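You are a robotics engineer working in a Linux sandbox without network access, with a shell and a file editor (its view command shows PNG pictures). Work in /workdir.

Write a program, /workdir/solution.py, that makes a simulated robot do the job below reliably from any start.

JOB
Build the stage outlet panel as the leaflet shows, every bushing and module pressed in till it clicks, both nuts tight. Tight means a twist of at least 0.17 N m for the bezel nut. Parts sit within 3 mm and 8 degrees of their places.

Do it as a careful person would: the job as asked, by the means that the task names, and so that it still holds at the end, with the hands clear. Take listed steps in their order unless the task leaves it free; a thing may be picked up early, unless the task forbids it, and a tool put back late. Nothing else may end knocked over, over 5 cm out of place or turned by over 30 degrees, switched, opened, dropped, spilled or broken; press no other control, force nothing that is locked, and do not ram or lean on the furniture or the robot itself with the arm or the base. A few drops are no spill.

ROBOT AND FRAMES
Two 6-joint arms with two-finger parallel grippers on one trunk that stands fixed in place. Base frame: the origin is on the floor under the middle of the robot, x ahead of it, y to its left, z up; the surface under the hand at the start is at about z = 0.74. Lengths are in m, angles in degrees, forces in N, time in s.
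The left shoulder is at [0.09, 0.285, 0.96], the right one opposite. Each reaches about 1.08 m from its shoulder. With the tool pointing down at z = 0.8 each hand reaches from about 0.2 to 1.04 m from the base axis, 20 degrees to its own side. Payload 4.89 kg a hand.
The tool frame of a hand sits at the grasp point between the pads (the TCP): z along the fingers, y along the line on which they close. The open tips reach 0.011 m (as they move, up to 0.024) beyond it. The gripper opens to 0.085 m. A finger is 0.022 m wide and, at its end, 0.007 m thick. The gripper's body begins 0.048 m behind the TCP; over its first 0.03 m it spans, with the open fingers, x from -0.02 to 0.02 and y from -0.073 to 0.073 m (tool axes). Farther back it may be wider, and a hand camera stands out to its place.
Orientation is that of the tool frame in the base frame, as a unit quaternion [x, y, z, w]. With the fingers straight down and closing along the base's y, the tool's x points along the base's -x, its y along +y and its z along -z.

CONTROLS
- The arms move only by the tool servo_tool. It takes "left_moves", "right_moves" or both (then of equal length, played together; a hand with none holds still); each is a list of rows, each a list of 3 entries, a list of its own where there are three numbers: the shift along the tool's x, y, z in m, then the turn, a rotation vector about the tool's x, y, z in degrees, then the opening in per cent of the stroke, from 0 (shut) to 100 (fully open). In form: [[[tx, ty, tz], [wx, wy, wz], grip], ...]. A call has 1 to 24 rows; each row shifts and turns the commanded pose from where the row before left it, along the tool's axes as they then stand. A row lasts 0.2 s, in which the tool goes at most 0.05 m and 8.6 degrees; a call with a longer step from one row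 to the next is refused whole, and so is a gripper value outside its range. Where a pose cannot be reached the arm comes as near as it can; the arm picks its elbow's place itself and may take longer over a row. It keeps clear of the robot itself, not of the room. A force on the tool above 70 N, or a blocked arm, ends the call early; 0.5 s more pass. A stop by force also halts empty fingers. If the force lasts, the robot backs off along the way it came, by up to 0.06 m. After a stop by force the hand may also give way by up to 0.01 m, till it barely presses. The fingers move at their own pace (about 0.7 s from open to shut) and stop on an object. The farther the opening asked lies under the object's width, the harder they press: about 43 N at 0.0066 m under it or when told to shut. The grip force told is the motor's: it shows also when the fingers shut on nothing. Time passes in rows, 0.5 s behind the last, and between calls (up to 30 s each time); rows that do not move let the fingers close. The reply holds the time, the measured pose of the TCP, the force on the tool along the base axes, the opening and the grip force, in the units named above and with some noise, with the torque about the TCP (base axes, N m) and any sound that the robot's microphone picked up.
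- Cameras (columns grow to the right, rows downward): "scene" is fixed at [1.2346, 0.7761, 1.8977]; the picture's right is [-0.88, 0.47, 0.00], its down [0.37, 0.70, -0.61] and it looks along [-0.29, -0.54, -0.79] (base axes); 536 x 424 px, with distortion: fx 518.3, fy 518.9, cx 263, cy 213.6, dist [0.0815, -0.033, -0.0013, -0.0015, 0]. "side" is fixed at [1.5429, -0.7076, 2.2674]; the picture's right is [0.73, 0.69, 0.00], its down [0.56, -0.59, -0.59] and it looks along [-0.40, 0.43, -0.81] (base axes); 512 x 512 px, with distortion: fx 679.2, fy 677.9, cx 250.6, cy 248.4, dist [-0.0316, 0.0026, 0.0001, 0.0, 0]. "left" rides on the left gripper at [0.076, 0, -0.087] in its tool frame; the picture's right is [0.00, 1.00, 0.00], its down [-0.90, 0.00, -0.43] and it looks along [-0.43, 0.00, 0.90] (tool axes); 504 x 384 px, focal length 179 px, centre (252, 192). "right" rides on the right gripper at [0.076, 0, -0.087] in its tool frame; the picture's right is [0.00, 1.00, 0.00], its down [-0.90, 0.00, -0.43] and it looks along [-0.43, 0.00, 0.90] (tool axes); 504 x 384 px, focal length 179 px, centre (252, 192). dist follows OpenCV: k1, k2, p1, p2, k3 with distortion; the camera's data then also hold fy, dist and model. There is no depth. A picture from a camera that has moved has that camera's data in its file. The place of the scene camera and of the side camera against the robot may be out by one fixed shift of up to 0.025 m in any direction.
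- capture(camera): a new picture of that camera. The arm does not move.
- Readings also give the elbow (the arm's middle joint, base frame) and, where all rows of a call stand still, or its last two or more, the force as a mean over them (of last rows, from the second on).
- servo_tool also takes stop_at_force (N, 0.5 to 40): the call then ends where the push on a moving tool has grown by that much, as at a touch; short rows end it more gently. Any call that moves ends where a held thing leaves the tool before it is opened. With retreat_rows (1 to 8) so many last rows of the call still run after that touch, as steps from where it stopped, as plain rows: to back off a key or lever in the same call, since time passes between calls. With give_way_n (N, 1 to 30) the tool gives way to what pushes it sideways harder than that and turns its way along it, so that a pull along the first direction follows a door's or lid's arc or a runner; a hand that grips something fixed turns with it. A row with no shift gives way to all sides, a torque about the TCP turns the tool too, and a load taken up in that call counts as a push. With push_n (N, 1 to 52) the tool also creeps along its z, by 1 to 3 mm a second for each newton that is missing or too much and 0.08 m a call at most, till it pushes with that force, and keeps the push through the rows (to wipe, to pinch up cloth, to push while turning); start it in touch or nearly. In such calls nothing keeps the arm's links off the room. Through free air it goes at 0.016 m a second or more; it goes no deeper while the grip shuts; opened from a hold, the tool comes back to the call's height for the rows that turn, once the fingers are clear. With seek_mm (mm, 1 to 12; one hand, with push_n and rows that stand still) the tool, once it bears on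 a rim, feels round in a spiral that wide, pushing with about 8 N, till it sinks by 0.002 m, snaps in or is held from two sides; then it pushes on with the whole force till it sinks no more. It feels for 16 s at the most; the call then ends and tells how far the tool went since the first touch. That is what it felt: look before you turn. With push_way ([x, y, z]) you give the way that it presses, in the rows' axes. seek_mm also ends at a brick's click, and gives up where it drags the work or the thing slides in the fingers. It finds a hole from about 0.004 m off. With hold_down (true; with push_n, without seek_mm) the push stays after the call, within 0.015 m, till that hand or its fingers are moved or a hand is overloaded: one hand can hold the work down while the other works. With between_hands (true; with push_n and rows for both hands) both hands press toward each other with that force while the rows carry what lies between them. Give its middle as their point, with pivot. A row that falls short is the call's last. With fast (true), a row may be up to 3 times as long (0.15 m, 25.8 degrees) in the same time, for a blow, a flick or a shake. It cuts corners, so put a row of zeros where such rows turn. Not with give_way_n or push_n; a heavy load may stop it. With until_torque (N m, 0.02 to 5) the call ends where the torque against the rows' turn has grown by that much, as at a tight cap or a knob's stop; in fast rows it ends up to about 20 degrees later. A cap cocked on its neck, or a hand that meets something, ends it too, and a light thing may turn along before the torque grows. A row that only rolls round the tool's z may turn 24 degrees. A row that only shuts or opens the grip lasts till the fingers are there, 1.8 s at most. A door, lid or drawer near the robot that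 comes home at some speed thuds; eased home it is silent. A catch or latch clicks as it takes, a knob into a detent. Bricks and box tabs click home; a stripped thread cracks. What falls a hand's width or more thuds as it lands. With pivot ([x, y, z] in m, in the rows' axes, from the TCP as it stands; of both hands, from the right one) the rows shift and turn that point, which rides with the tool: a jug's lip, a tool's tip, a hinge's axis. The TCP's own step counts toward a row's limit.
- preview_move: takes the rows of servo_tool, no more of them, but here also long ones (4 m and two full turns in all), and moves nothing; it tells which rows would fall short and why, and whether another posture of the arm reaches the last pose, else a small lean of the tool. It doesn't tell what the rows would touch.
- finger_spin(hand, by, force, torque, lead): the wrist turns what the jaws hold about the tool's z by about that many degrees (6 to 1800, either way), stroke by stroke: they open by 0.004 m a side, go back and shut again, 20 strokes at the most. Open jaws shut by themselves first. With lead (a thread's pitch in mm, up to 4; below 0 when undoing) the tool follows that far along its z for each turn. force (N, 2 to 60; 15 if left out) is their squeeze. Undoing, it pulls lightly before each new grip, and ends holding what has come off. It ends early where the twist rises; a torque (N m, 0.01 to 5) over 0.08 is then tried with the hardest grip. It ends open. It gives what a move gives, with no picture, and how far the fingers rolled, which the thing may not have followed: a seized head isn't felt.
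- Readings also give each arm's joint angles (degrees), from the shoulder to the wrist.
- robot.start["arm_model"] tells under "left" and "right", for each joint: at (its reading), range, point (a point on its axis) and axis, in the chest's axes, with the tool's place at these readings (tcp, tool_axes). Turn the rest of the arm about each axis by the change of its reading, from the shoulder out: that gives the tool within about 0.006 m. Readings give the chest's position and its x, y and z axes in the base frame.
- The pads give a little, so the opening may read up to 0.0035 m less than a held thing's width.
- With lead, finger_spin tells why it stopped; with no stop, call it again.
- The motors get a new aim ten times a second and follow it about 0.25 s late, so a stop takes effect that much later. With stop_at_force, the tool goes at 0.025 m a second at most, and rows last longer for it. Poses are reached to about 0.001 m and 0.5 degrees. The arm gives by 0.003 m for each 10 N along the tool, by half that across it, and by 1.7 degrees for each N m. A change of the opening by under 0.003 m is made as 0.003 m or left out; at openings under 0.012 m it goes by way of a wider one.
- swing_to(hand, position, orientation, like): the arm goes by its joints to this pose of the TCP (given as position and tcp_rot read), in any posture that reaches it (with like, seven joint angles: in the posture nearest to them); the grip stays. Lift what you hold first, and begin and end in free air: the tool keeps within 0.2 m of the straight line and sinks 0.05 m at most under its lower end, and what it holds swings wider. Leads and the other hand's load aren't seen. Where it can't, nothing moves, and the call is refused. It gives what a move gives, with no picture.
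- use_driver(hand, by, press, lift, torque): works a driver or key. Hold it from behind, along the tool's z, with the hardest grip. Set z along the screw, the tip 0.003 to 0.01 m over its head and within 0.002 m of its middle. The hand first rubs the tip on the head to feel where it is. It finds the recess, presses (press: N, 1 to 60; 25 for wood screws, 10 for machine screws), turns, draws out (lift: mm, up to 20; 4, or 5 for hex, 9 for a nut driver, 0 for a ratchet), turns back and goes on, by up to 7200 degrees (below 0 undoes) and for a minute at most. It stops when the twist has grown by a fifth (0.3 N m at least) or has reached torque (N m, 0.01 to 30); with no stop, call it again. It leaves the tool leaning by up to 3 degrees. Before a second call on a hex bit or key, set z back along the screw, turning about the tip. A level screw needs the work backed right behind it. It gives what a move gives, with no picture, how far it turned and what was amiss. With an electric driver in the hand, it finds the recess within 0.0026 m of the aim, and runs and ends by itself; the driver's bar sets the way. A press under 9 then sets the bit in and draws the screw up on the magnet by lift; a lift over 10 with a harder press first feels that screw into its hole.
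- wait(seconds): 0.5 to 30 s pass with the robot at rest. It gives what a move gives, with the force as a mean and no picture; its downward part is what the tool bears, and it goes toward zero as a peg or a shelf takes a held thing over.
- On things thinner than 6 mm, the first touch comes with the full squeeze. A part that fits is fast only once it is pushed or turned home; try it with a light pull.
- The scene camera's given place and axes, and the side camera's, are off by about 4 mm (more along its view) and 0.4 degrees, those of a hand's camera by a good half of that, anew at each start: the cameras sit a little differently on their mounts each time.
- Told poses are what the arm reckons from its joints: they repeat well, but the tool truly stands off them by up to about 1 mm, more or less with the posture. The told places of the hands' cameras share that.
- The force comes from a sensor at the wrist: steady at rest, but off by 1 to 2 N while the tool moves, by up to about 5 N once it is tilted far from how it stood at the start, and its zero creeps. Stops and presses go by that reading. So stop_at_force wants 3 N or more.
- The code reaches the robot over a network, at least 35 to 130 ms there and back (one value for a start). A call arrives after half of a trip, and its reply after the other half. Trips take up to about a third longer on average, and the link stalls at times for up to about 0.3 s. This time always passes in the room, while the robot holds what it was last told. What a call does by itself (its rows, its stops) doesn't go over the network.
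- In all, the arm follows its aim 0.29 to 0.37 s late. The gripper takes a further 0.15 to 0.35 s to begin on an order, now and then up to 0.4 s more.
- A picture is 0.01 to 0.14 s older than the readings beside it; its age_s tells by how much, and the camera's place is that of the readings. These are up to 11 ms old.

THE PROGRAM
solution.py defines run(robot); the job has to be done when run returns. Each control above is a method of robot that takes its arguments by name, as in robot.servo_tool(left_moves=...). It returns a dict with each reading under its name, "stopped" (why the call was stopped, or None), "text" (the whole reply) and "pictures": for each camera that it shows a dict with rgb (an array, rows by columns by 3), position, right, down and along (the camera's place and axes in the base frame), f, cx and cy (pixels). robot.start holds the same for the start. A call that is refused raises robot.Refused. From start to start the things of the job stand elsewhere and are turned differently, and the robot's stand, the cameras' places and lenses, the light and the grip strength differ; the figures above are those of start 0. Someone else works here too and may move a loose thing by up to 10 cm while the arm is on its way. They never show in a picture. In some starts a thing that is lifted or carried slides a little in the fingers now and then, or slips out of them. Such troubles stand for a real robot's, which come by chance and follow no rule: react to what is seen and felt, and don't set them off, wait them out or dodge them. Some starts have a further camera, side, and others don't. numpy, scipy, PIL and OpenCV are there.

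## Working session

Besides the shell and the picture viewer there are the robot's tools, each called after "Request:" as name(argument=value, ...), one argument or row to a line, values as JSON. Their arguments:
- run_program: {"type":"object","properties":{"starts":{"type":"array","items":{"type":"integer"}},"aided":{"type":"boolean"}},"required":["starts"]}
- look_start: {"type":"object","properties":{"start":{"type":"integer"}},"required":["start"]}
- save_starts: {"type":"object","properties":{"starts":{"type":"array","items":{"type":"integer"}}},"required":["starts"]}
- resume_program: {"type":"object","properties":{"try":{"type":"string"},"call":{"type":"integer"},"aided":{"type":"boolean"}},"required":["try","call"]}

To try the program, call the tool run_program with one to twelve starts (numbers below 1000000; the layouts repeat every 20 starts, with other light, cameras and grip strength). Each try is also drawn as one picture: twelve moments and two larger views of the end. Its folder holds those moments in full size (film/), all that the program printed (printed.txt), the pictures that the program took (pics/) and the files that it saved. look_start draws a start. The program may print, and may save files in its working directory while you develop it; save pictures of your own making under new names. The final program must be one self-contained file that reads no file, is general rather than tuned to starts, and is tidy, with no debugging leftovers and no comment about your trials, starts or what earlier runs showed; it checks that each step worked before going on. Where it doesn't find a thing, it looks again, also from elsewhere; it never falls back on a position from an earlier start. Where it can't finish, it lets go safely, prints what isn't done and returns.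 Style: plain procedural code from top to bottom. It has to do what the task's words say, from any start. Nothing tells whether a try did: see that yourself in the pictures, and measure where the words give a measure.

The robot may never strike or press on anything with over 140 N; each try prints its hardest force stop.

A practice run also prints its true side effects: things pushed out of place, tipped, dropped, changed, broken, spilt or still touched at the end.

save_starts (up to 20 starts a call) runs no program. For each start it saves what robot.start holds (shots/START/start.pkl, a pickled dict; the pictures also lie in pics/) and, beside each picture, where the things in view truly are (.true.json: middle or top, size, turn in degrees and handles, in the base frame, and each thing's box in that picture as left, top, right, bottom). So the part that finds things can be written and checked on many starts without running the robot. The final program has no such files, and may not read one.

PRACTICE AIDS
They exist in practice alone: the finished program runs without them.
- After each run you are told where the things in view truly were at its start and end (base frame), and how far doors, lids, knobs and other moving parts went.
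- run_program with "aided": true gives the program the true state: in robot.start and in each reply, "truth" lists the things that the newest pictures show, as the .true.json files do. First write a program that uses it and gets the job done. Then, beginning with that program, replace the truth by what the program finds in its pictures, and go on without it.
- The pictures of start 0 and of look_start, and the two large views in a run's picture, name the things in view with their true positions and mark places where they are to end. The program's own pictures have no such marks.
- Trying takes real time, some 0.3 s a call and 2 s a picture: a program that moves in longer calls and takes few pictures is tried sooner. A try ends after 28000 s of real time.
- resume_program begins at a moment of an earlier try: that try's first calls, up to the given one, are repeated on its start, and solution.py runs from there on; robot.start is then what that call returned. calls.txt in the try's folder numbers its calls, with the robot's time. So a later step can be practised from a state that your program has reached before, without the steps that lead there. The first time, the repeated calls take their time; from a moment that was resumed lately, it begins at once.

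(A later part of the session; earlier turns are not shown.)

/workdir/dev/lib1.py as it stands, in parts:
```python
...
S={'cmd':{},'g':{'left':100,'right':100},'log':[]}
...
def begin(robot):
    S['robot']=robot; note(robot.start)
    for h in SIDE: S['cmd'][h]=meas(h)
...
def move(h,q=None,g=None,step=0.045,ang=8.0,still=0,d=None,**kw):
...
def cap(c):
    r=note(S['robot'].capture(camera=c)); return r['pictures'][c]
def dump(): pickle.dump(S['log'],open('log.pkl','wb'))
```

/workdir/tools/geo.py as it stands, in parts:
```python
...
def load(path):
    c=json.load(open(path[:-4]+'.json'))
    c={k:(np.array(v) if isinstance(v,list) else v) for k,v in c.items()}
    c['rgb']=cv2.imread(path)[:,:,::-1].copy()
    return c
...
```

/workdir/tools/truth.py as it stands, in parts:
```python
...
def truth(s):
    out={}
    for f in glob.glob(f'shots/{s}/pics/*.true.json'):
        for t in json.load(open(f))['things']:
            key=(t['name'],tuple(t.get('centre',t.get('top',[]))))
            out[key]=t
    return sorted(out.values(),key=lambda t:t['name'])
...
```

```bash
cd /workdir && cat tools/dv.py tools/ortho.py tools/mont.py tools/truth.py && nproc && free -g
```

```text
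import sys,glob,json,pickle,itertools; sys.path.insert(0,'/workdir/tools')
import numpy as np, cv2
from numpy.linalg import inv,norm
from scipy.spatial.transform import Rotation
from mont import mont
np.set_printoptions(precision=2,suppress=True,linewidth=170)
for f in ('20_geometry','30_fit'): exec(open(f'/workdir/src/{f}.py').read())
CAL=pickle.load(open('/workdir/cal0.pkl','rb'))
CAL={h:np.r_[e[:3]*1000,np.degrees(e[3:6])] for h,e in CAL.items()}
def block(a,b,z0,z1,x=0,y=0,role='solid'): return ('block',a,b,z0,z1,x,y,role)
def disc(a,z0,z1,x=0,y=0,role='solid'): return ('round',a,a,z0,z1,x,y,role)
def V(run,n,h,cal=None):
    f=glob.glob(f'/workdir/runs/{run:03d}_*/pics/{n:03d}_{h}.png')[0]
    c=json.load(open(f[:-4]+'.json')); rgb=cv2.imread(f)[:,:,::-1].copy()
    T=np.eye(4);T[:3,:3]=np.c_[c['right'],c['down'],c['along']];T[:3,3]=np.array(c['position'])*1000
    sm=cv2.GaussianBlur(rgb.astype('f4'),(0,0),0.6)
    return dict(told=T,pose=T@twist(CAL[h] if cal is None else cal),f=c['f'],centre=np.array([c['cx']-.5,c['cy']-.5]),rgb=rgb,covers=[],slope=[cv2.Scharr(sm,-1,1,0)/32,cv2.Scharr(sm,-1,0,1)/32])
def draw(view,model,pose,size=400,pad=8,others=()):
    p,t=visible_edges(view,model,pose,others,2.0); px=project(view,apply(pose,p))
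    if len(px)==0: return np.zeros((size,size,3),np.uint8)
    c=(px.min(0)+px.max(0))/2; k=size/((px.max(0)-px.min(0)).max()+2*pad)
    M=np.array([[k,0,size/2-k*c[0]],[0,k,size/2-k*c[1]]])
    im=cv2.warpAffine(view['rgb'][:,:,::-1],M,(size,size),flags=cv2.INTER_CUBIC)
    for q in (px-c)*k+size/2: cv2.circle(im,(int(round(q[0])),int(round(q[1]))),1,(255,0,255),-1)
    return im
def shape_fit(make,p0,items,sp=(5,5,0,0,0,5),iters=6):
    p=np.array(p0,float)
    items=[[v,T] for v,T in items]
    for it in range(iters):
        A=[];B=[];W=[]
        for item in items:
            item[1],q=fit(item[0],make(p),item[1],sp,reaches=(4,3,2) if it==0 else (2,))
        for k,(vs,T) in enumerate(items):
            for v in vs:
                pts,tan=visible_edges(v,make(p),T)
                if len(pts)<8: continue
                found,nor,w=match_edges(v,T,pts,tan,3 if it<3 else 2)
                base=((project(v,apply(T,pts))-found)*nor).sum(1)
                m0=make(p); 
                own=np.argmin([abs(prism_distance(pr,pts))+1e-3*(pr[7]=='solid')+9*(pr[7]=='plain')+1e-6*pr[1]*pr[2]/1e3 for pr in m0],0)
                J=[]
                for i in range(len(p)):
                    m1=make(p+0.01*np.eye(len(p))[i]); P=pts.copy()
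                    for j,(a,b) in enumerate(zip(m0,m1)):
                        s=own==j
                        P[s,0]=(P[s,0]-a[5])*b[1]/a[1]+b[5];P[s,1]=(P[s,1]-a[6])*b[2]/a[2]+b[6]
                        P[s,2]=(P[s,2]-a[3])*((b[4]-b[3])/(a[4]-a[3]) if a[4]>a[3] else 1)+b[3]
                    J.append((((project(v,apply(T,P))-found)*nor).sum(1)-base)/0.01)
                J=np.array(J).T
                Jp=np.array([(((project(v,apply(T@twist(0.01*np.eye(6)[i]),pts))-found)*nor).sum(1)-base)/0.01 for i in range(3)]).T
                ww=np.sqrt(w/(1+(base/(1.0 if it<3 else 0.6))**2))[:,None]
                J=np.r_[J*ww,np.zeros((3,len(p)))];Jp=np.r_[Jp*ww,np.eye(3)/0.25];b=np.r_[base*ww[:,0],0,0,0]
                Pm=Jp@np.linalg.pinv(Jp); A.append(J-Pm@J);B.append(b-Pm@b)
        A=np.vstack(A);B=np.concatenate(B)
        p-=np.linalg.solve(A.T@A+np.eye(len(p))*0.5,A.T@B)
    print(p,[ (T[:3,3],round(yaw_of(T),1)) for v,T in items])
    return [draw(v,make(p),T,320) for vs,T in items for v in vs]
MOUNT=np.array([[0,-0.9030,-0.4297,76],[1,0,0,0],[0,-0.4297,0.9030,-87],[0,0,0,1]])
def tip(w): return 11+np.sqrt(57.5**2-(w/2-5.7)**2)-44
def gripper(w):
    t=tip(w);m=[disc(75,-140,-65)]
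    for s in (1,-1): m+=[block(22,8,t-38,t,0,s*(w/2+4)),block(39,31,-65,t-38,0,s*(w/2+16))]
    return m
V0=V
def V(run,n,h,cal=None,w=85):
    v=V0(run,n,h,cal); v['covers']=[(gripper(w),v['pose']@inv(MOUNT))]; return v
def calibrate(items,c0,verbose=True):
    # items: (views, model, pose)
    x=np.r_[c0,np.zeros(6*len(items))]
    for reach in (4,3,2,2,1.5,1.5):
        M=[]
        for k,(vs,m,T) in enumerate(items):
            for v in vs:
                v['pose']=v['told']@twist(x[:6]); now=T@twist(x[6+6*k:12+6*k])
                p,t=visible_edges(v,m,now)
                if len(p)>8: M.append((k,v,T,p)+match_edges(v,now,p,t,reach))
        def misses(x,split=False):
            o=[((project({**v,'pose':v['told']@twist(x[:6])},apply(T@twist(x[6+6*k:12+6*k]),p))-f)*n).sum(1) for k,v,T,p,f,n,w in M]
            return o if split else np.concatenate(o)
        x=solve(misses,np.concatenate([m[-1]/max(20,m[-1].sum())*20 for m in M]),[2,2,2,.2,.2,.2]+[9,9,9,0,0,5]*len(items),x,reach/3)
    if verbose:
        print('cal',x[:6],[round(float(np.median(abs(o))),2) for o in misses(x,True)])
        for k,(vs,m,T) in enumerate(items): T=T@twist(x[6+6*k:12+6*k]); print(T[:3,3],yaw_of(T))
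    return x[:6]
CAL['left']=np.array([1.45,1.3,-1.0,-0.01,0.22,0.04])
L=lambda *a:[V(r,n,'left') for r,n in a]
R=lambda *a:[V(4,n,'right') for n in a]
import sys; sys.path.insert(0,'/workdir/tools')
from ba import *
CAL=pickle.load(open('/workdir/cal0.pkl','rb'))
def ld(run,n,h):
    return fix(load(glob.glob(f'/workdir/runs/{run:03d}_*/pics/{n:03d}_{h}.png')[0]),CAL[h])
def ortho(c,o,u,v,w,h,res=0.0002,grid=0.01):
    o,u,v=map(lambda a:np.array(a,float),(o,u,v))
    a=np.arange(-w/2,w/2,res);b=np.arange(-h/2,h/2,res)
    P=o+a[None,:,None]*u+b[:,None,None]*v-c['position']
    z=P@c['along']
    im=cv2.remap(c['rgb'],(P@c['right']/z*c['f']+c['cx']).astype('f4'),(P@c['down']/z*c['f']+c['cy']).astype('f4'),cv2.INTER_CUBIC)[:,:,::-1].copy()
    if grid:
        for i in range(-50,50):
            x=int(round((i*grid+w/2)/res));y=int(round((i*grid+h/2)/res))
            cv2.putText(im,str(int(round(i*grid*1000))),(x-8,im.shape[0]-4),0,0.35,(0,0,255));cv2.putText(im,str(int(round(i*grid*1000))),(0,y+3),0,0.35,(0,0,255))
            for j in range(-50,50):
                cv2.drawMarker(im,(x,int(round((j*grid+h/2)/res))),(255,0,255),cv2.MARKER_CROSS,4 if i or j else 14)
    return im
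def top(c,o,w,h,res=0.0002,grid=0.01,yaw=0):
    a=np.radians(yaw)
    return ortho(c,o,[-np.sin(a),np.cos(a),0],[np.cos(a),np.sin(a),0],w,h,res,grid)
from mont import mont
import cv2, numpy as np, sys
def mont(files, out, cols=4, scale=1.0, crop=None, labels=None):
    ims=[]
    for i,f in enumerate(files):
        im=cv2.imread(f) if isinstance(f,str) else f
        if im is None: im=np.zeros((100,100,3),np.uint8)
        if crop: im=im[crop[1]:crop[3],crop[0]:crop[2]]
        im=cv2.resize(im,None,fx=scale,fy=scale,interpolation=cv2.INTER_CUBIC if scale>1 else cv2.INTER_AREA)
        im=np.ascontiguousarray(im)
        cv2.putText(im,str(labels[i] if labels else i),(3,14),0,0.5,(0,255,255),1)
        ims.append(im)
    h=max(i.shape[0] for i in ims); w=max(i.shape[1] for i in ims)
    rows=(len(ims)+cols-1)//cols
    M=np.zeros((rows*h,min(cols,len(ims))*w,3),np.uint8)
    for i,im in enumerate(ims):
        M[(i//cols)*h:(i//cols)*h+im.shape[0],(i%cols)*w:(i%cols)*w+im.shape[1]]=im
    cv2.imwrite(out,M)
if __name__=='__main__':
    mont(sys.argv[4:],sys.argv[1],int(sys.argv[2]),float(sys.argv[3]))
import json,glob,pickle,numpy as np
def truth(s):
    out={}
    for f in glob.glob(f'shots/{s}/pics/*.true.json'):
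        for t in json.load(open(f))['things']:
            key=(t['name'],tuple(t.get('centre',t.get('top',[]))))
            out[key]=t
    return sorted(out.values(),key=lambda t:t['name'])
if __name__=='__main__':
    import collections
    A=collections.defaultdict(list)
    for s in range(20):
        d=pickle.load(open(f'shots/{s}/start.pkl','rb'))
        print(s,d['left_position'],d['right_position'],d['chest position'],d['chest axes'][0],list(d['pictures']),d['pictures']['scene']['position'],d['pictures']['left']['f'],d['pictures']['right']['f'],d['pictures']['left']['rgb'].shape,d['pictures']['scene']['rgb'].shape)
        for t in truth(s): A[t['name']].append((s,*t['centre'],t['yaw']))
    for k,v in A.items():
        v=np.array(v); print(k,len(v),v.min(0),v.max(0))
    for k in ['barrier strip','panel bezel']: print(np.array(A[k]))
2
               total        used        free      shared  buff/cache   available
Mem:               3           0           3           0           0           3
Swap:              0           0           0
```

View /workdir/start0/pics/000_side.png

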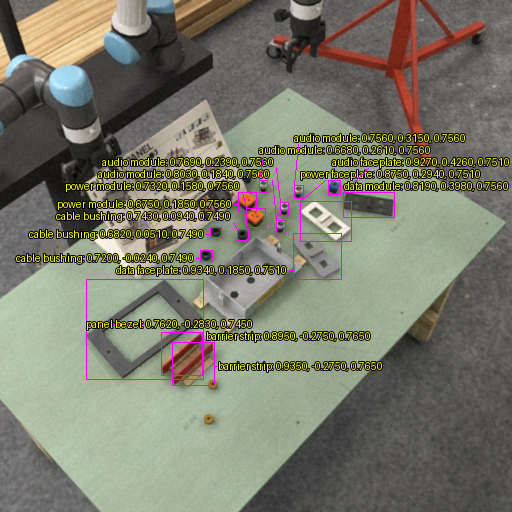

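```bash
cd /workdir && ls -lat v | head -40; ls runs/004_start0/pics | wc -l; ls runs/005_start0/pics runs/006_start0/pics; cat dev/e3.py; python3 -c "
import sys; sys.path.insert(0,'tools')
from truth import truth
for t in truth(0): print(t)
"
```

```text
total 6364
-rw-r--r--  1 agent agent 1685892 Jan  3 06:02 a.png
-rw-r--r--  1 agent agent 2213263 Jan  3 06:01 b.png
drwxr-xr-x 10 agent agent    4096 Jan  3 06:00 ..
-rw-r--r--  1 agent agent 2604045 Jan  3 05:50 c.png
drwxr-xr-x  2 agent agent    4096 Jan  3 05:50 .
114
runs/005_start0/pics:
000_left.json
000_left.png
000_right.json
000_right.png
000_scene.json
000_scene.png
000_side.json
000_side.png
039_left.json
039_left.png
041_left.json
041_left.png
044_left.json
044_left.png
046_left.json
046_left.png
048_left.json
048_left.png
051_left.json
051_left.png

runs/006_start0/pics:
000_left.json
000_left.png
000_right.json
000_right.png
000_scene.json
000_scene.png
000_side.json
000_side.png
006_left.json
006_left.png
008_left.json
008_left.png
011_left.json
011_left.png
013_left.json
013_left.png
015_left.json
015_left.png
018_left.json
018_left.png
020_left.json
020_left.png
022_left.json
022_left.png
025_left.json
025_left.png
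027_left.json
027_left.png
029_left.json
029_left.png
032_left.json
032_left.png
034_left.json
034_left.png
036_left.json
036_left.png
039_left.json
039_left.png
041_left.json
041_left.png
043_left.json
043_left.png
046_left.json
046_left.png
def run(robot):
    begin(robot)
    move('right',[0.6,-0.45,1.12,0,0,0])
    move('left',[0.78,0.3,1.1,0,0,0])
    move('left',[0.80,0.1,0.88,0,0,0])
    for q in ([0.78,0.0,0.80,0,0,0],[0.79,0.13,0.83,0,0,0],[0.81,0.18,0.80,0,0,0],[0.85,0.25,0.80,0,0,0],[0.895,0.398,0.795,0,0,0],
        [0.88,0.40,0.81,-90,0,0],[0.92,0.42,0.78,-90,0,-55],[0.82,0.36,0.80,-90,0,-55],[0.875,0.27,0.79,-90,0,-55],[0.92,0.18,0.80,-90,0,-50],[0.73,0.2,0.81,-90,0,-45],[0.73,0.12,0.81,-90,0,-45],[0.72,-0.03,0.80,-90,0,-45],[0.73,0.1,0.82,-90,0,0],[0.875,0.22,0.80,-90,0,0],[0.87,0.1,0.86,-90,0,-40],[0.865,0.05,0.83,-90,0,-45],[0.865,-0.03,0.83,-90,0,-45]):
        move('left',q,still=3); cap('left')
    dump()
{'name': 'audio faceplate', 'centre': [0.927, 0.426, 0.751], 'size': [0.06, 0.14, 0.023], 'yaw': 122.0, 'tilt': 0, 'foot_top_z': [0.74, 0.763], 'box': [235, 208, 274, 247]}
{'name': 'audio module', 'centre': [0.803, 0.184, 0.756], 'size': [0.025, 0.025, 0.033], 'yaw': 108.0, 'tilt': 0, 'foot_top_z': [0.74, 0.773], 'box': [161, 189, 174, 201]}
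{'name': 'audio module', 'centre': [0.769, 0.239, 0.756], 'size': [0.025, 0.025, 0.033], 'yaw': 93.0, 'tilt': 0, 'foot_top_z': [0.74, 0.773], 'box': [180, 178, 192, 190]}
{'name': 'audio module', 'centre': [0.668, 0.261, 0.756], 'size': [0.025, 0.025, 0.033], 'yaw': 60.0, 'tilt': 0, 'foot_top_z': [0.74, 0.773], 'box': [181, 140, 194, 152]}
{'name': 'audio module', 'centre': [0.756, 0.315, 0.756], 'size': [0.025, 0.025, 0.033], 'yaw': 83.0, 'tilt': 0, 'foot_top_z': [0.74, 0.773], 'box': [208, 173, 219, 185]}
{'name': 'barrier strip', 'centre': [0.935, -0.275, 0.765], 'size': [0.13, 0.003, 0.039], 'yaw': 90.0, 'tilt': 0, 'foot_top_z': [0.746, 0.785], 'box': [0, 231, 53, 240]}
{'name': 'barrier strip', 'centre': [0.895, -0.275, 0.765], 'size': [0.13, 0.003, 0.039], 'yaw': 90.0, 'tilt': 0, 'foot_top_z': [0.746, 0.785], 'box': [0, 220, 47, 229]}
{'name': 'cable bushing', 'centre': [0.682, 0.051, 0.749], 'size': [0.03, 0.03, 0.018], 'yaw': 59.0, 'tilt': 0, 'foot_top_z': [0.74, 0.758], 'box': [99, 145, 114, 157]}
{'name': 'cable bushing', 'centre': [0.72, -0.024, 0.749], 'size': [0.03, 0.03, 0.018], 'yaw': 120.0, 'tilt': 0, 'foot_top_z': [0.74, 0.758], 'box': [75, 159, 90, 172]}
{'name': 'cable bushing', 'centre': [0.743, 0.094, 0.749], 'size': [0.03, 0.03, 0.018], 'yaw': 113.0, 'tilt': 0, 'foot_top_z': [0.74, 0.758], 'box': [123, 168, 138, 180]}
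{'name': 'data faceplate', 'centre': [0.934, 0.185, 0.751], 'size': [0.06, 0.14, 0.023], 'yaw': 76.0, 'tilt': 0, 'foot_top_z': [0.74, 0.763], 'box': [169, 210, 190, 224]}
{'name': 'data module', 'centre': [0.819, 0.398, 0.756], 'size': [0.023, 0.027, 0.033], 'yaw': 106.0, 'tilt': 0, 'foot_top_z': [0.74, 0.773], 'box': [240, 193, 251, 207]}
{'name': 'panel bezel', 'centre': [0.762, -0.283, 0.745], 'size': [0.25, 0.156, 0.01], 'yaw': 85.0, 'tilt': 0, 'foot_top_z': [0.74, 0.75], 'box': [0, 152, 57, 208]}
{'name': 'power faceplate', 'centre': [0.875, 0.294, 0.751], 'size': [0.06, 0.14, 0.023], 'yaw': 86.0, 'tilt': 0, 'foot_top_z': [0.74, 0.763], 'box': [200, 193, 222, 234]}
{'name': 'power module', 'centre': [0.732, 0.158, 0.756], 'size': [0.038, 0.038, 0.033], 'yaw': 92.0, 'tilt': 0, 'foot_top_z': [0.74, 0.773], 'box': [141, 163, 163, 180]}
{'name': 'power module', 'centre': [0.675, 0.185, 0.756], 'size': [0.038, 0.038, 0.033], 'yaw': 90.0, 'tilt': 0, 'foot_top_z': [0.74, 0.773], 'box': [146, 141, 168, 157]}
```

```bash
cd /workdir && ls runs/003_start0/pics/*.png | xargs -n1 basename | tr '\n' ' '; python3 tools/mont.py v/a.png 4 0.9 $(ls runs/003_start0/pics/*.png | grep -v 000_ | head -16)
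```

```text
000_left.png 000_right.png 000_scene.png 000_side.png 005_left.png 007_left.png 010_left.png 013_left.png 015_left.png 018_left.png 020_left.png 022_left.png 024_left.png 027_left.png 029_left.png 031_left.png 033_left.png 036_left.png 038_left.png 040_left.png 
```

View /workdir/v/a.png

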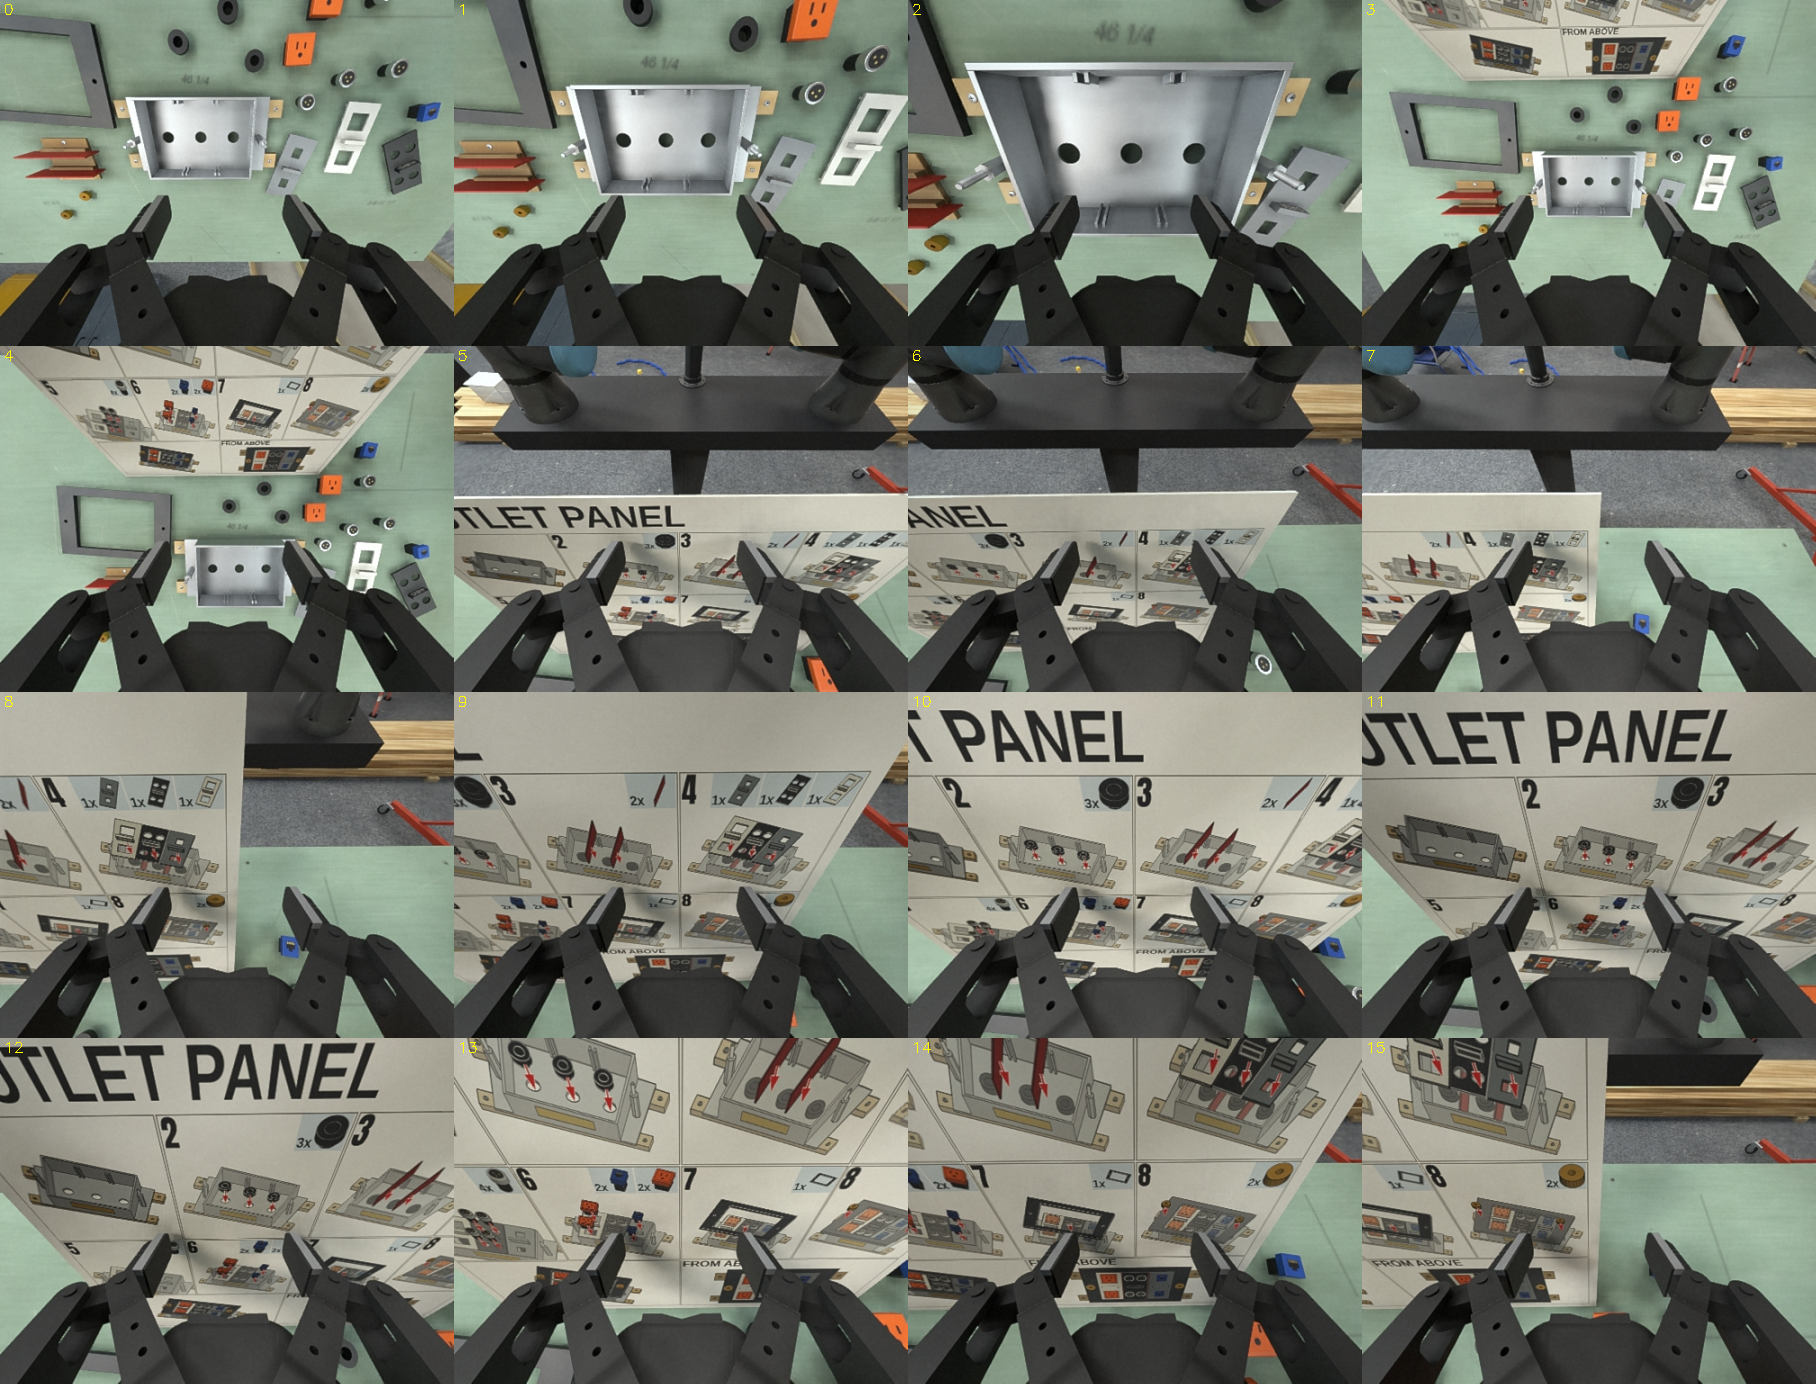

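```bash
cd /workdir && cat > dev/e4.py <<'EOF'
def tr(name,near):
    c=[t for t in S['r']['truth'] if t['name']==name]
    t=min(c,key=lambda t:np.hypot(t['centre'][0]-near[0],t['centre'][1]-near[1]))
    print('   truth',name,t['centre'],t['yaw'],t['tilt'])
    return t
def tipm(w): return (11+np.sqrt(57.5**2-(w*500-5.7)**2)-44)/1000
def run(robot):
    begin(robot)
    move('right',[0.6,-0.45,1.12,0,0,0])
    move('left',[0.78,0.3,1.1,0,0,0])
    move('left',[0.745,0.1,0.86,90,0,0],g=0.05)
    cap('left'); t=tr('cable bushing',(.743,.094))
    x,y=t['centre'][:2]
    move('left',[x,y,0.80,90,0,0]); cap('left'); t=tr('cable bushing',(x,y))
    x,y=t['centre'][:2]
    move('left',[x,y,0.7495+tipm(.03),90,0,0],step=0.01); cap('left')
    move('left',g=0.02,still=2); cap('left'); tr('cable bushing',(x,y))
    move('left',d=[0,0,0.075]); cap('left'); tr('cable bushing',(x,y))
    move('left',[0.865,0.061,0.848]); cap('left')
    move('left',[0.865,0.061,0.795],step=0.02); cap('left'); tr('cable bushing',(.865,.061))
    for i in range(9):
        r=move('left',d=[0,0,-0.002],still=2)
        if r['stopped'] or abs(r['left_ft_force'][2])>30: break
    cap('left'); tr('cable bushing',(.865,.061))
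    for i in range(6):
        r=move('left',d=[0,0,-0.002],still=2)
        if r['stopped'] or abs(r['left_ft_force'][2])>45: break
    cap('left'); tr('cable bushing',(.865,.061))
    dump()
EOF
cat dev/lib1.py dev/e4.py > solution.py
```

```text
(no output)
```

Request:
run_program(
  starts=[0],
  aided=true,
)

```text
start 0: the program ran to its end; ended at 37 s after 33 calls; force stops 0; side effects: op bushing2 is still touched; picture: runs/007_start0/film.png
truly, at the start (base frame, m): barrier strip middle [0.935, -0.275, 0.765], turned 90.0 degrees; barrier strip middle [0.895, -0.275, 0.765], turned 90.0 degrees; power faceplate middle [0.875, 0.294, 0.751], turned 86.0 degrees; audio faceplate middle [0.927, 0.426, 0.751], turned 122.0 degrees; data faceplate middle [0.934, 0.185, 0.751], turned 76.0 degrees; panel bezel middle [0.762, -0.283, 0.745], turned 85.0 degrees; cable bushing middle [0.682, 0.051, 0.749], turned 59.0 degrees; cable bushing middle [0.72, -0.024, 0.749], turned 120.0 degrees; cable bushing middle [0.743, 0.094, 0.749], turned 113.0 degrees; power module middle [0.732, 0.158, 0.756], turned 92.0 degrees; power module middle [0.675, 0.185, 0.756], turned 90.0 degrees; audio module middle [0.803, 0.184, 0.756], turned 108.0 degrees; audio module middle [0.769, 0.239, 0.756], turned 93.0 degrees; audio module middle [0.668, 0.261, 0.756], turned 60.0 degrees; audio module middle [0.756, 0.315, 0.756], turned 83.0 degrees; data module middle [0.819, 0.398, 0.756], turned 106.0 degrees
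truly, at the end (base frame, m): barrier strip middle [0.935, -0.275, 0.765], turned 90.0 degrees; barrier strip middle [0.895, -0.275, 0.765], turned 90.0 degrees; power faceplate middle [0.875, 0.294, 0.751], turned 86.0 degrees; audio faceplate middle [0.927, 0.426, 0.751], turned 122.0 degrees; data faceplate middle [0.934, 0.185, 0.751], turned 76.0 degrees; panel bezel middle [0.762, -0.283, 0.745], turned 85.0 degrees; cable bushing middle [0.682, 0.051, 0.749], turned 59.0 degrees; cable bushing middle [0.72, -0.024, 0.749], turned 120.0 degrees; cable bushing middle [0.865, 0.062, 0.757], turned 107.0 degrees; power module middle [0.732, 0.158, 0.756], turned 92.0 degrees; power module middle [0.675, 0.185, 0.756], turned 90.0 degrees; audio module middle [0.803, 0.184, 0.756], turned 108.0 degrees; audio module middle [0.769, 0.239, 0.756], turned 93.0 degrees; audio module middle [0.668, 0.261, 0.756], turned 60.0 degrees; audio module middle [0.756, 0.315, 0.756], turned 83.0 degrees; data module middle [0.819, 0.398, 0.756], turned 106.0 degrees
, 0.01] op 0.0295 35.4 t 16.2
   truth cable bushing [0.865, 0.06, 0.771] 113.0 0
move l [ 0.8649  0.0608  0.793  90.      0.081  -0.2431] err [ 0.  -0.1 -0.   0.   0.  -0.1] F [0.2, 1.0, 0.2] T [-0.14, 0.04, 0.0] op 0.0295 35.3 t 17.5
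move l [ 0.8648  0.0608  0.7909 90.      0.081  -0.2431] err [-0.1 -0.  -0.1  0.   0.  -0. ] F [0.3, 0.5, -0.2] T [-0.08, 0.04, 0.0] op 0.0295 35.3 t 18.8
move l [ 0.865   0.0608  0.7896 90.      0.081  -0.2431] err [ 0.1 -0.   0.6  0.   0.  -0. ] F [0.0, 1.1, 1.4] T [-0.14, 0.02, -0.01] op 0.0295 35.2 t 20.1
move l [ 0.865   0.0608  0.7896 90.      0.081  -0.2431] err [ 0.1 -0.   2.4  0.   0.  -0. ] F [-0.4, 1.4, 3.8] T [-0.18, 0.08, 0.0] op 0.0295 35.7 t 21.4
move l [ 0.865   0.0608  0.7896 90.      0.081  -0.2431] err [ 0.1 -0.   4.4  0.   0.  -0. ] F [-1.4, 1.7, 7.4] T [-0.18, 0.12, -0.01] op 0.0295 35.5 t 22.7
move l [ 0.865   0.0614  0.7889 90.      0.081  -0.2431] err [ 0.1  0.6  5.7  0.   0.  -0. ] F [-2.0, 3.2, 9.9] T [-0.16, 0.13, 0.0] op 0.0295 35.3 t 24.0
move l [ 0.8648  0.0615  0.7827 90.      0.2431  0.081 ] err [-0.1  0.7  1.5  0.   0.2  0.3] F [0.6, 1.0, 2.3] T [-0.05, 0.09, 0.01] op 0.0293 42.8 t 26.1
move l [ 0.8649  0.0615  0.7824 90.      0.3242  0.1621] err [0.  0.4 2.7 0.  0.2 0.3] F [-0.2, 1.2, 5.4] T [0.02, 0.1, 0.0] op 0.0293 42.1 t 27.4
move l [ 0.8649  0.0614  0.7823 90.      0.3242  0.1621] err [0.  0.3 4.6 0.  0.2 0.3] F [-0.8, 3.2, 8.7] T [0.04, 0.11, 0.01] op 0.0293 42.2 t 28.7
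   truth cable bushing [0.865, 0.062, 0.758] 108.0 2
move l [ 0.8649  0.0614  0.7822 90.      0.3242  0.1621] err [0.  0.3 6.5 0.  0.2 0.3] F [-2.0, 3.6, 12.3] T [0.05, 0.14, 0.01] op 0.0293 42.4 t 30.2
move l [ 0.8651  0.0615  0.7819 90.      0.4052  0.2431] err [0.2 0.4 8.2 0.  0.3 0.4] F [-2.8, 4.0, 16.0] T [0.05, 0.19, 0.0] op 0.0293 42.1 t 31.5
move l [ 0.865   0.0618  0.7808 90.081   0.3238  0.1622] err [0.1 0.7 9.1 0.1 0.2 0.3] F [-4.0, 4.9, 17.7] T [0.08, 0.23, 0.05] op 0.0293 42.3 t 32.8 heard: snap
move l [ 0.865   0.0618  0.7808 90.081   0.4858  0.1623] err [ 0.1  0.7 11.1  0.1  0.4  0.3] F [-5.2, 5.0, 21.7] T [0.07, 0.22, 0.04] op 0.0293 42.5 t 34.1
move l [ 0.865   0.0618  0.7808 90.081   0.4858  0.1623] err [ 0.1  0.7 13.1  0.1  0.4  0.3] F [-5.8, 5.2, 24.6] T [0.08, 0.27, 0.04] op 0.0293 42.1 t 35.4
move l [ 0.865   0.0618  0.7806 90.081   0.4049  0.0813] err [ 0.1  0.7 14.9  0.1  0.3  0.2] F [-6.7, 5.4, 28.1] T [0.07, 0.33, 0.05] op 0.0293 41.9 t 36.7
   truth cable bushing [0.865, 0.062, 0.757] 107.0 0
```

```bash
cd /workdir && head -c 2500 runs/007_start0/printed.txt; python3 tools/mont.py v/a.png 3 1.2 $(ls runs/007_start0/pics/*.png | grep -v 000_ | head -16); python3 -c "
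import pickle
l=pickle.load(open('runs/007_start0/log.pkl','rb'))
for r in l:
    if 'snap' in r.get('text',''): print(r)
"
```

```text
move r [ 0.6002 -0.4498  1.1201  0.      0.      0.    ] err [0.2 0.2 0.1 0.  0.  0. ] F [0.0, -0.6, -0.2] T [0.09, 0.01, -0.01] op 0.0853 0.0 t 2.8
move l [ 0.7799  0.2996  1.0998 -0.1146  0.      0.    ] err [-0.1 -0.4 -0.2 -0.1  0.   0. ] F [0.2, 0.3, 0.1] T [-0.06, 0.04, 0.01] op 0.0853 0.1 t 4.4
move l [ 0.7448  0.1003  0.8602 90.1621 -0.2432  0.0807] err [-0.2  0.3  0.2  0.2 -0.2  0.1] F [0.5, 0.7, -0.1] T [-0.1, 0.07, 0.0] op 0.0504 0.0 t 7.5
   truth cable bushing [0.743, 0.094, 0.749] 113.0 0
move l [ 0.7429  0.0941  0.7998 90.      0.     -0.1621] err [-0.1  0.1 -0.2  0.   0.  -0.2] F [0.4, 1.2, 0.4] T [-0.17, 0.05, 0.01] op 0.0504 0.1 t 8.7
   truth cable bushing [0.743, 0.094, 0.749] 113.0 0
move l [ 0.7437  0.0939  0.7733 90.      0.081  -0.2431] err [ 0.7 -0.1  0.1  0.   0.1 -0.2] F [0.3, 0.2, 0.3] T [-0.04, 0.04, 0.0] op 0.0504 0.0 t 10.3
move l [ 0.7437  0.0939  0.7733 90.      0.081  -0.2431] err [ 0.5 -0.1  0.   0.   0.1 -0.2] F [0.3, 0.4, 0.4] T [-0.06, 0.04, 0.0] op 0.0295 35.8 t 12.2
   truth cable bushing [0.743, 0.094, 0.749] 113.0 0
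move l [ 0.7434  0.0938  0.8482 90.      0.     -0.1621] err [-0.  -0.1 -0.1  0.  -0.  -0. ] F [1.1, 0.3, -0.5] T [-0.05, 0.14, -0.01] op 0.0295 35.2 t 13.4
   truth cable bushing [0.743, 0.094, 0.824] 113.0 0
move l [ 0.8646  0.0601  0.8481 90.      0.     -0.1621] err [-0.4 -0.9  0.1  0.  -0.  -0. ] F [0.2, 0.6, -0.1] T [-0.1, 0.03, 0.0] op 0.0295 35.4 t 14.8
move l [ 0.8647  0.0606  0.7951 90.      0.081  -0.2431] err [-0.3 -0.4  0.1  0.   0.1 -0.1] F [0.7, 0.8, -0.1] T [-0.12, 0.09, 0.01] op 0.0295 35.4 t 16.2
   truth cable bushing [0.865, 0.06, 0.771] 113.0 0
move l [ 0.8649  0.0608  0.793  90.      0.081  -0.2431] err [ 0.  -0.1 -0.   0.   0.  -0.1] F [0.2, 1.0, 0.2] T [-0.14, 0.04, 0.0] op 0.0295 35.3 t 17.5
move l [ 0.8648  0.0608  0.7909 90.      0.081  -0.2431] err [-0.1 -0.  -0.1  0.   0.  -0. ] F [0.3, 0.5, -0.2] T [-0.08, 0.04, 0.0] op 0.0295 35.3 t 18.8
move l [ 0.865   0.0608  0.7896 90.      0.081  -0.2431] err [ 0.1 -0.   0.6  0.   0.  -0. ] F [0.0, 1.1, 1.4] T [-0.14, 0.02, -0.01] op 0.0295 35.2 t 20.1
move l [ 0.865   0.0608  0.7896 90.      0.081  -0.2431] err [ 0.1 -0.   2.4  0.   0.  -0. ] F [-0.4, 1.4, 3.8] T [-0.18, 0.08, 0.0] op 0.0295 35.7 t 21.4
move l [ 0.865   0.0608  0.7896 90.      0.081  -0.2431] err [ 0.1 -0.   4.4  0.   0.  -0. ] F [-1.4, 1.7, 7.4] T [-0.18, 0.12, -0.01] op 0.0295 35.5 t 22.7
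move l [ 0.865   0.0614  0.7889 90.      0.081  -0.2431] err [ 0.1  0.6  5.7  {'stopped': None, 'text': "t: 32.8\nleft_position: [0.865, 0.0618, 0.7808]\nleft_tcp_rot: [0.708, -0.707, 0.001, -0.003]\nleft_ft_force: [-4.0, 4.9, 17.7]\nleft_mean force: [-3.58, 4.79, 17.71]\nleft_wrist_torque: [0.08, 0.23, 0.05]\nleft_opening: 0.0293\nleft_grip_force: 42.3\nleft_joint angles: [15.3, 67.3, 0.0, 37.8, 105.3, 90.3, 105.4]\nleft_elbow: [0.436, 0.31, 1.124]\nright_position: [0.6, -0.4488, 1.1205]\nright_tcp_rot: [0.0, 1.0, 0.0, 0.0]\nright_ft_force: [0.2, -0.1, 0.6]\nright_mean force: [0.14, -0.05, 0.61]\nright_wrist_torque: [0.01, 0.04, -0.01]\nright_opening: 0.0853\nright_grip_force: 0.1\nright_joint angles: [-17.4, 4.5, 0.0, 88.7, 93.1, 90.0, -17.5]\nright_elbow: [0.0939, -0.4232, 1.3842]\nleft joints allow a turn about the tool's z of: [280.0, -70.0]\nchest position: [-0.0004, 0.0, 0.96]\nchest axes: [[1.0, 0.0, 0.0006], [0.0, 1.0, -0.0001], [-0.0006, 0.0001, 1.0]]\nheard: snap", 't': 32.8, 'left_position': [0.865, 0.0618, 0.7808], 'left_tcp_rot': [0.708, -0.707, 0.001, -0.003], 'left_ft_force': [-4.0, 4.9, 17.7], 'left_mean force': [-3.58, 4.79, 17.71], 'left_wrist_torque': [0.08, 0.23, 0.05], 'left_opening': 0.0293, 'left_grip_force': 42.3, 'left_joint angles': [15.3, 67.3, 0.0, 37.8, 105.3, 90.3, 105.4], 'left_elbow': [0.436, 0.31, 1.124], 'right_position': [0.6, -0.4488, 1.1205], 'right_tcp_rot': [0.0, 1.0, 0.0, 0.0], 'right_ft_force': [0.2, -0.1, 0.6], 'right_mean force': [0.14, -0.05, 0.61], 'right_wrist_torque': [0.01, 0.04, -0.01], 'right_opening': 0.0853, 'right_grip_force': 0.1, 'right_joint angles': [-17.4, 4.5, 0.0, 88.7, 93.1, 90.0, -17.5], 'right_elbow': [0.0939, -0.4232, 1.3842], "left joints allow a turn about the tool's z of": [280.0, -70.0], 'chest position':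 [-0.0004, 0.0, 0.96], 'chest axes': [[1.0, 0.0, 0.0006], [0.0, 1.0, -0.0001], [-0.0006, 0.0001, 1.0]], 'heard': 'snap', 'truth': [{'name': 'barrier strip', 'centre': [0.935, -0.275, 0.765], 'size': [0.13, 0.003, 0.039], 'yaw': 90.0, 'tilt': 0, 'foot_top_z': [0.746, 0.785]}, {'name': 'barrier strip', 'centre': [0.895, -0.275, 0.765], 'size': [0.13, 0.003, 0.039], 'yaw': 90.0, 'tilt': 0, 'foot_top_z': [0.746, 0.785]}, {'name': 'power faceplate', 'centre': [0.875, 0.294, 0.751], 'size': [0.06, 0.14, 0.023], 'yaw': 86.0, 'tilt': 0, 'foot_top_z': [0.74, 0.763]}, {'name': 'audio faceplate', 'centre': [0.927, 0.426, 0.751], 'size': [0.06, 0.14, 0.023], 'yaw': 122.0, 'tilt': 0, 'foot_top_z': [0.74, 0.763]}, {'name': 'data faceplate', 'centre': [0.934, 0.185, 0.751], 'size': [0.06, 0.14, 0.023], 'yaw': 76.0, 'tilt': 0, 'foot_top_z': [0.74, 0.763]}, {'name': 'panel bezel', 'centre': [0.762, -0.283, 0.745], 'size': [0.25, 0.156, 0.01], 'yaw': 85.0, 'tilt': 0, 'foot_top_z': [0.74, 0.75]}, {'name': 'cable bushing', 'centre': [0.682, 0.051, 0.749], 'size': [0.03, 0.03, 0.018], 'yaw': 59.0, 'tilt': 0, 'foot_top_z': [0.74, 0.758]}, {'name': 'cable bushing', 'centre': [0.72, -0.024, 0.749], 'size': [0.03, 0.03, 0.018], 'yaw': 120.0, 'tilt': 0, 'foot_top_z': [0.74, 0.758]}, {'name': 'cable bushing', 'centre': [0.865, 0.062, 0.757], 'size': [0.03, 0.03, 0.018], 'yaw': 108.0, 'tilt': 0, 'foot_top_z': [0.748, 0.766]}, {'name': 'power module', 'centre': [0.732, 0.158, 0.756], 'size': [0.038, 0.038, 0.033], 'yaw': 92.0, 'tilt': 0, 'foot_top_z': [0.74, 0.773]}, {'name': 'power module', 'centre': [0.675, 0.185, 0.756], 'size': [0.038, 0.038, 0.033], 'yaw': 90.0, 'tilt': 0, 'foot_top_z': [0.74, 0.773]}, {'name': 'audio module', 'centre': [0.803, 0.184, 0.756], 'size': [0.025, 0.025, 0.033], 'yaw':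 108.0, 'tilt': 0, 'foot_top_z': [0.74, 0.773]}, {'name': 'audio module', 'centre': [0.769, 0.239, 0.756], 'size': [0.025, 0.025, 0.033], 'yaw': 93.0, 'tilt': 0, 'foot_top_z': [0.74, 0.773]}, {'name': 'audio module', 'centre': [0.668, 0.261, 0.756], 'size': [0.025, 0.025, 0.033], 'yaw': 60.0, 'tilt': 0, 'foot_top_z': [0.74, 0.773]}, {'name': 'audio module', 'centre': [0.756, 0.315, 0.756], 'size': [0.025, 0.025, 0.033], 'yaw': 83.0, 'tilt': 0, 'foot_top_z': [0.74, 0.773]}, {'name': 'data module', 'centre': [0.819, 0.398, 0.756], 'size': [0.023, 0.027, 0.033], 'yaw': 106.0, 'tilt': 0, 'foot_top_z': [0.74, 0.773]}]}
```

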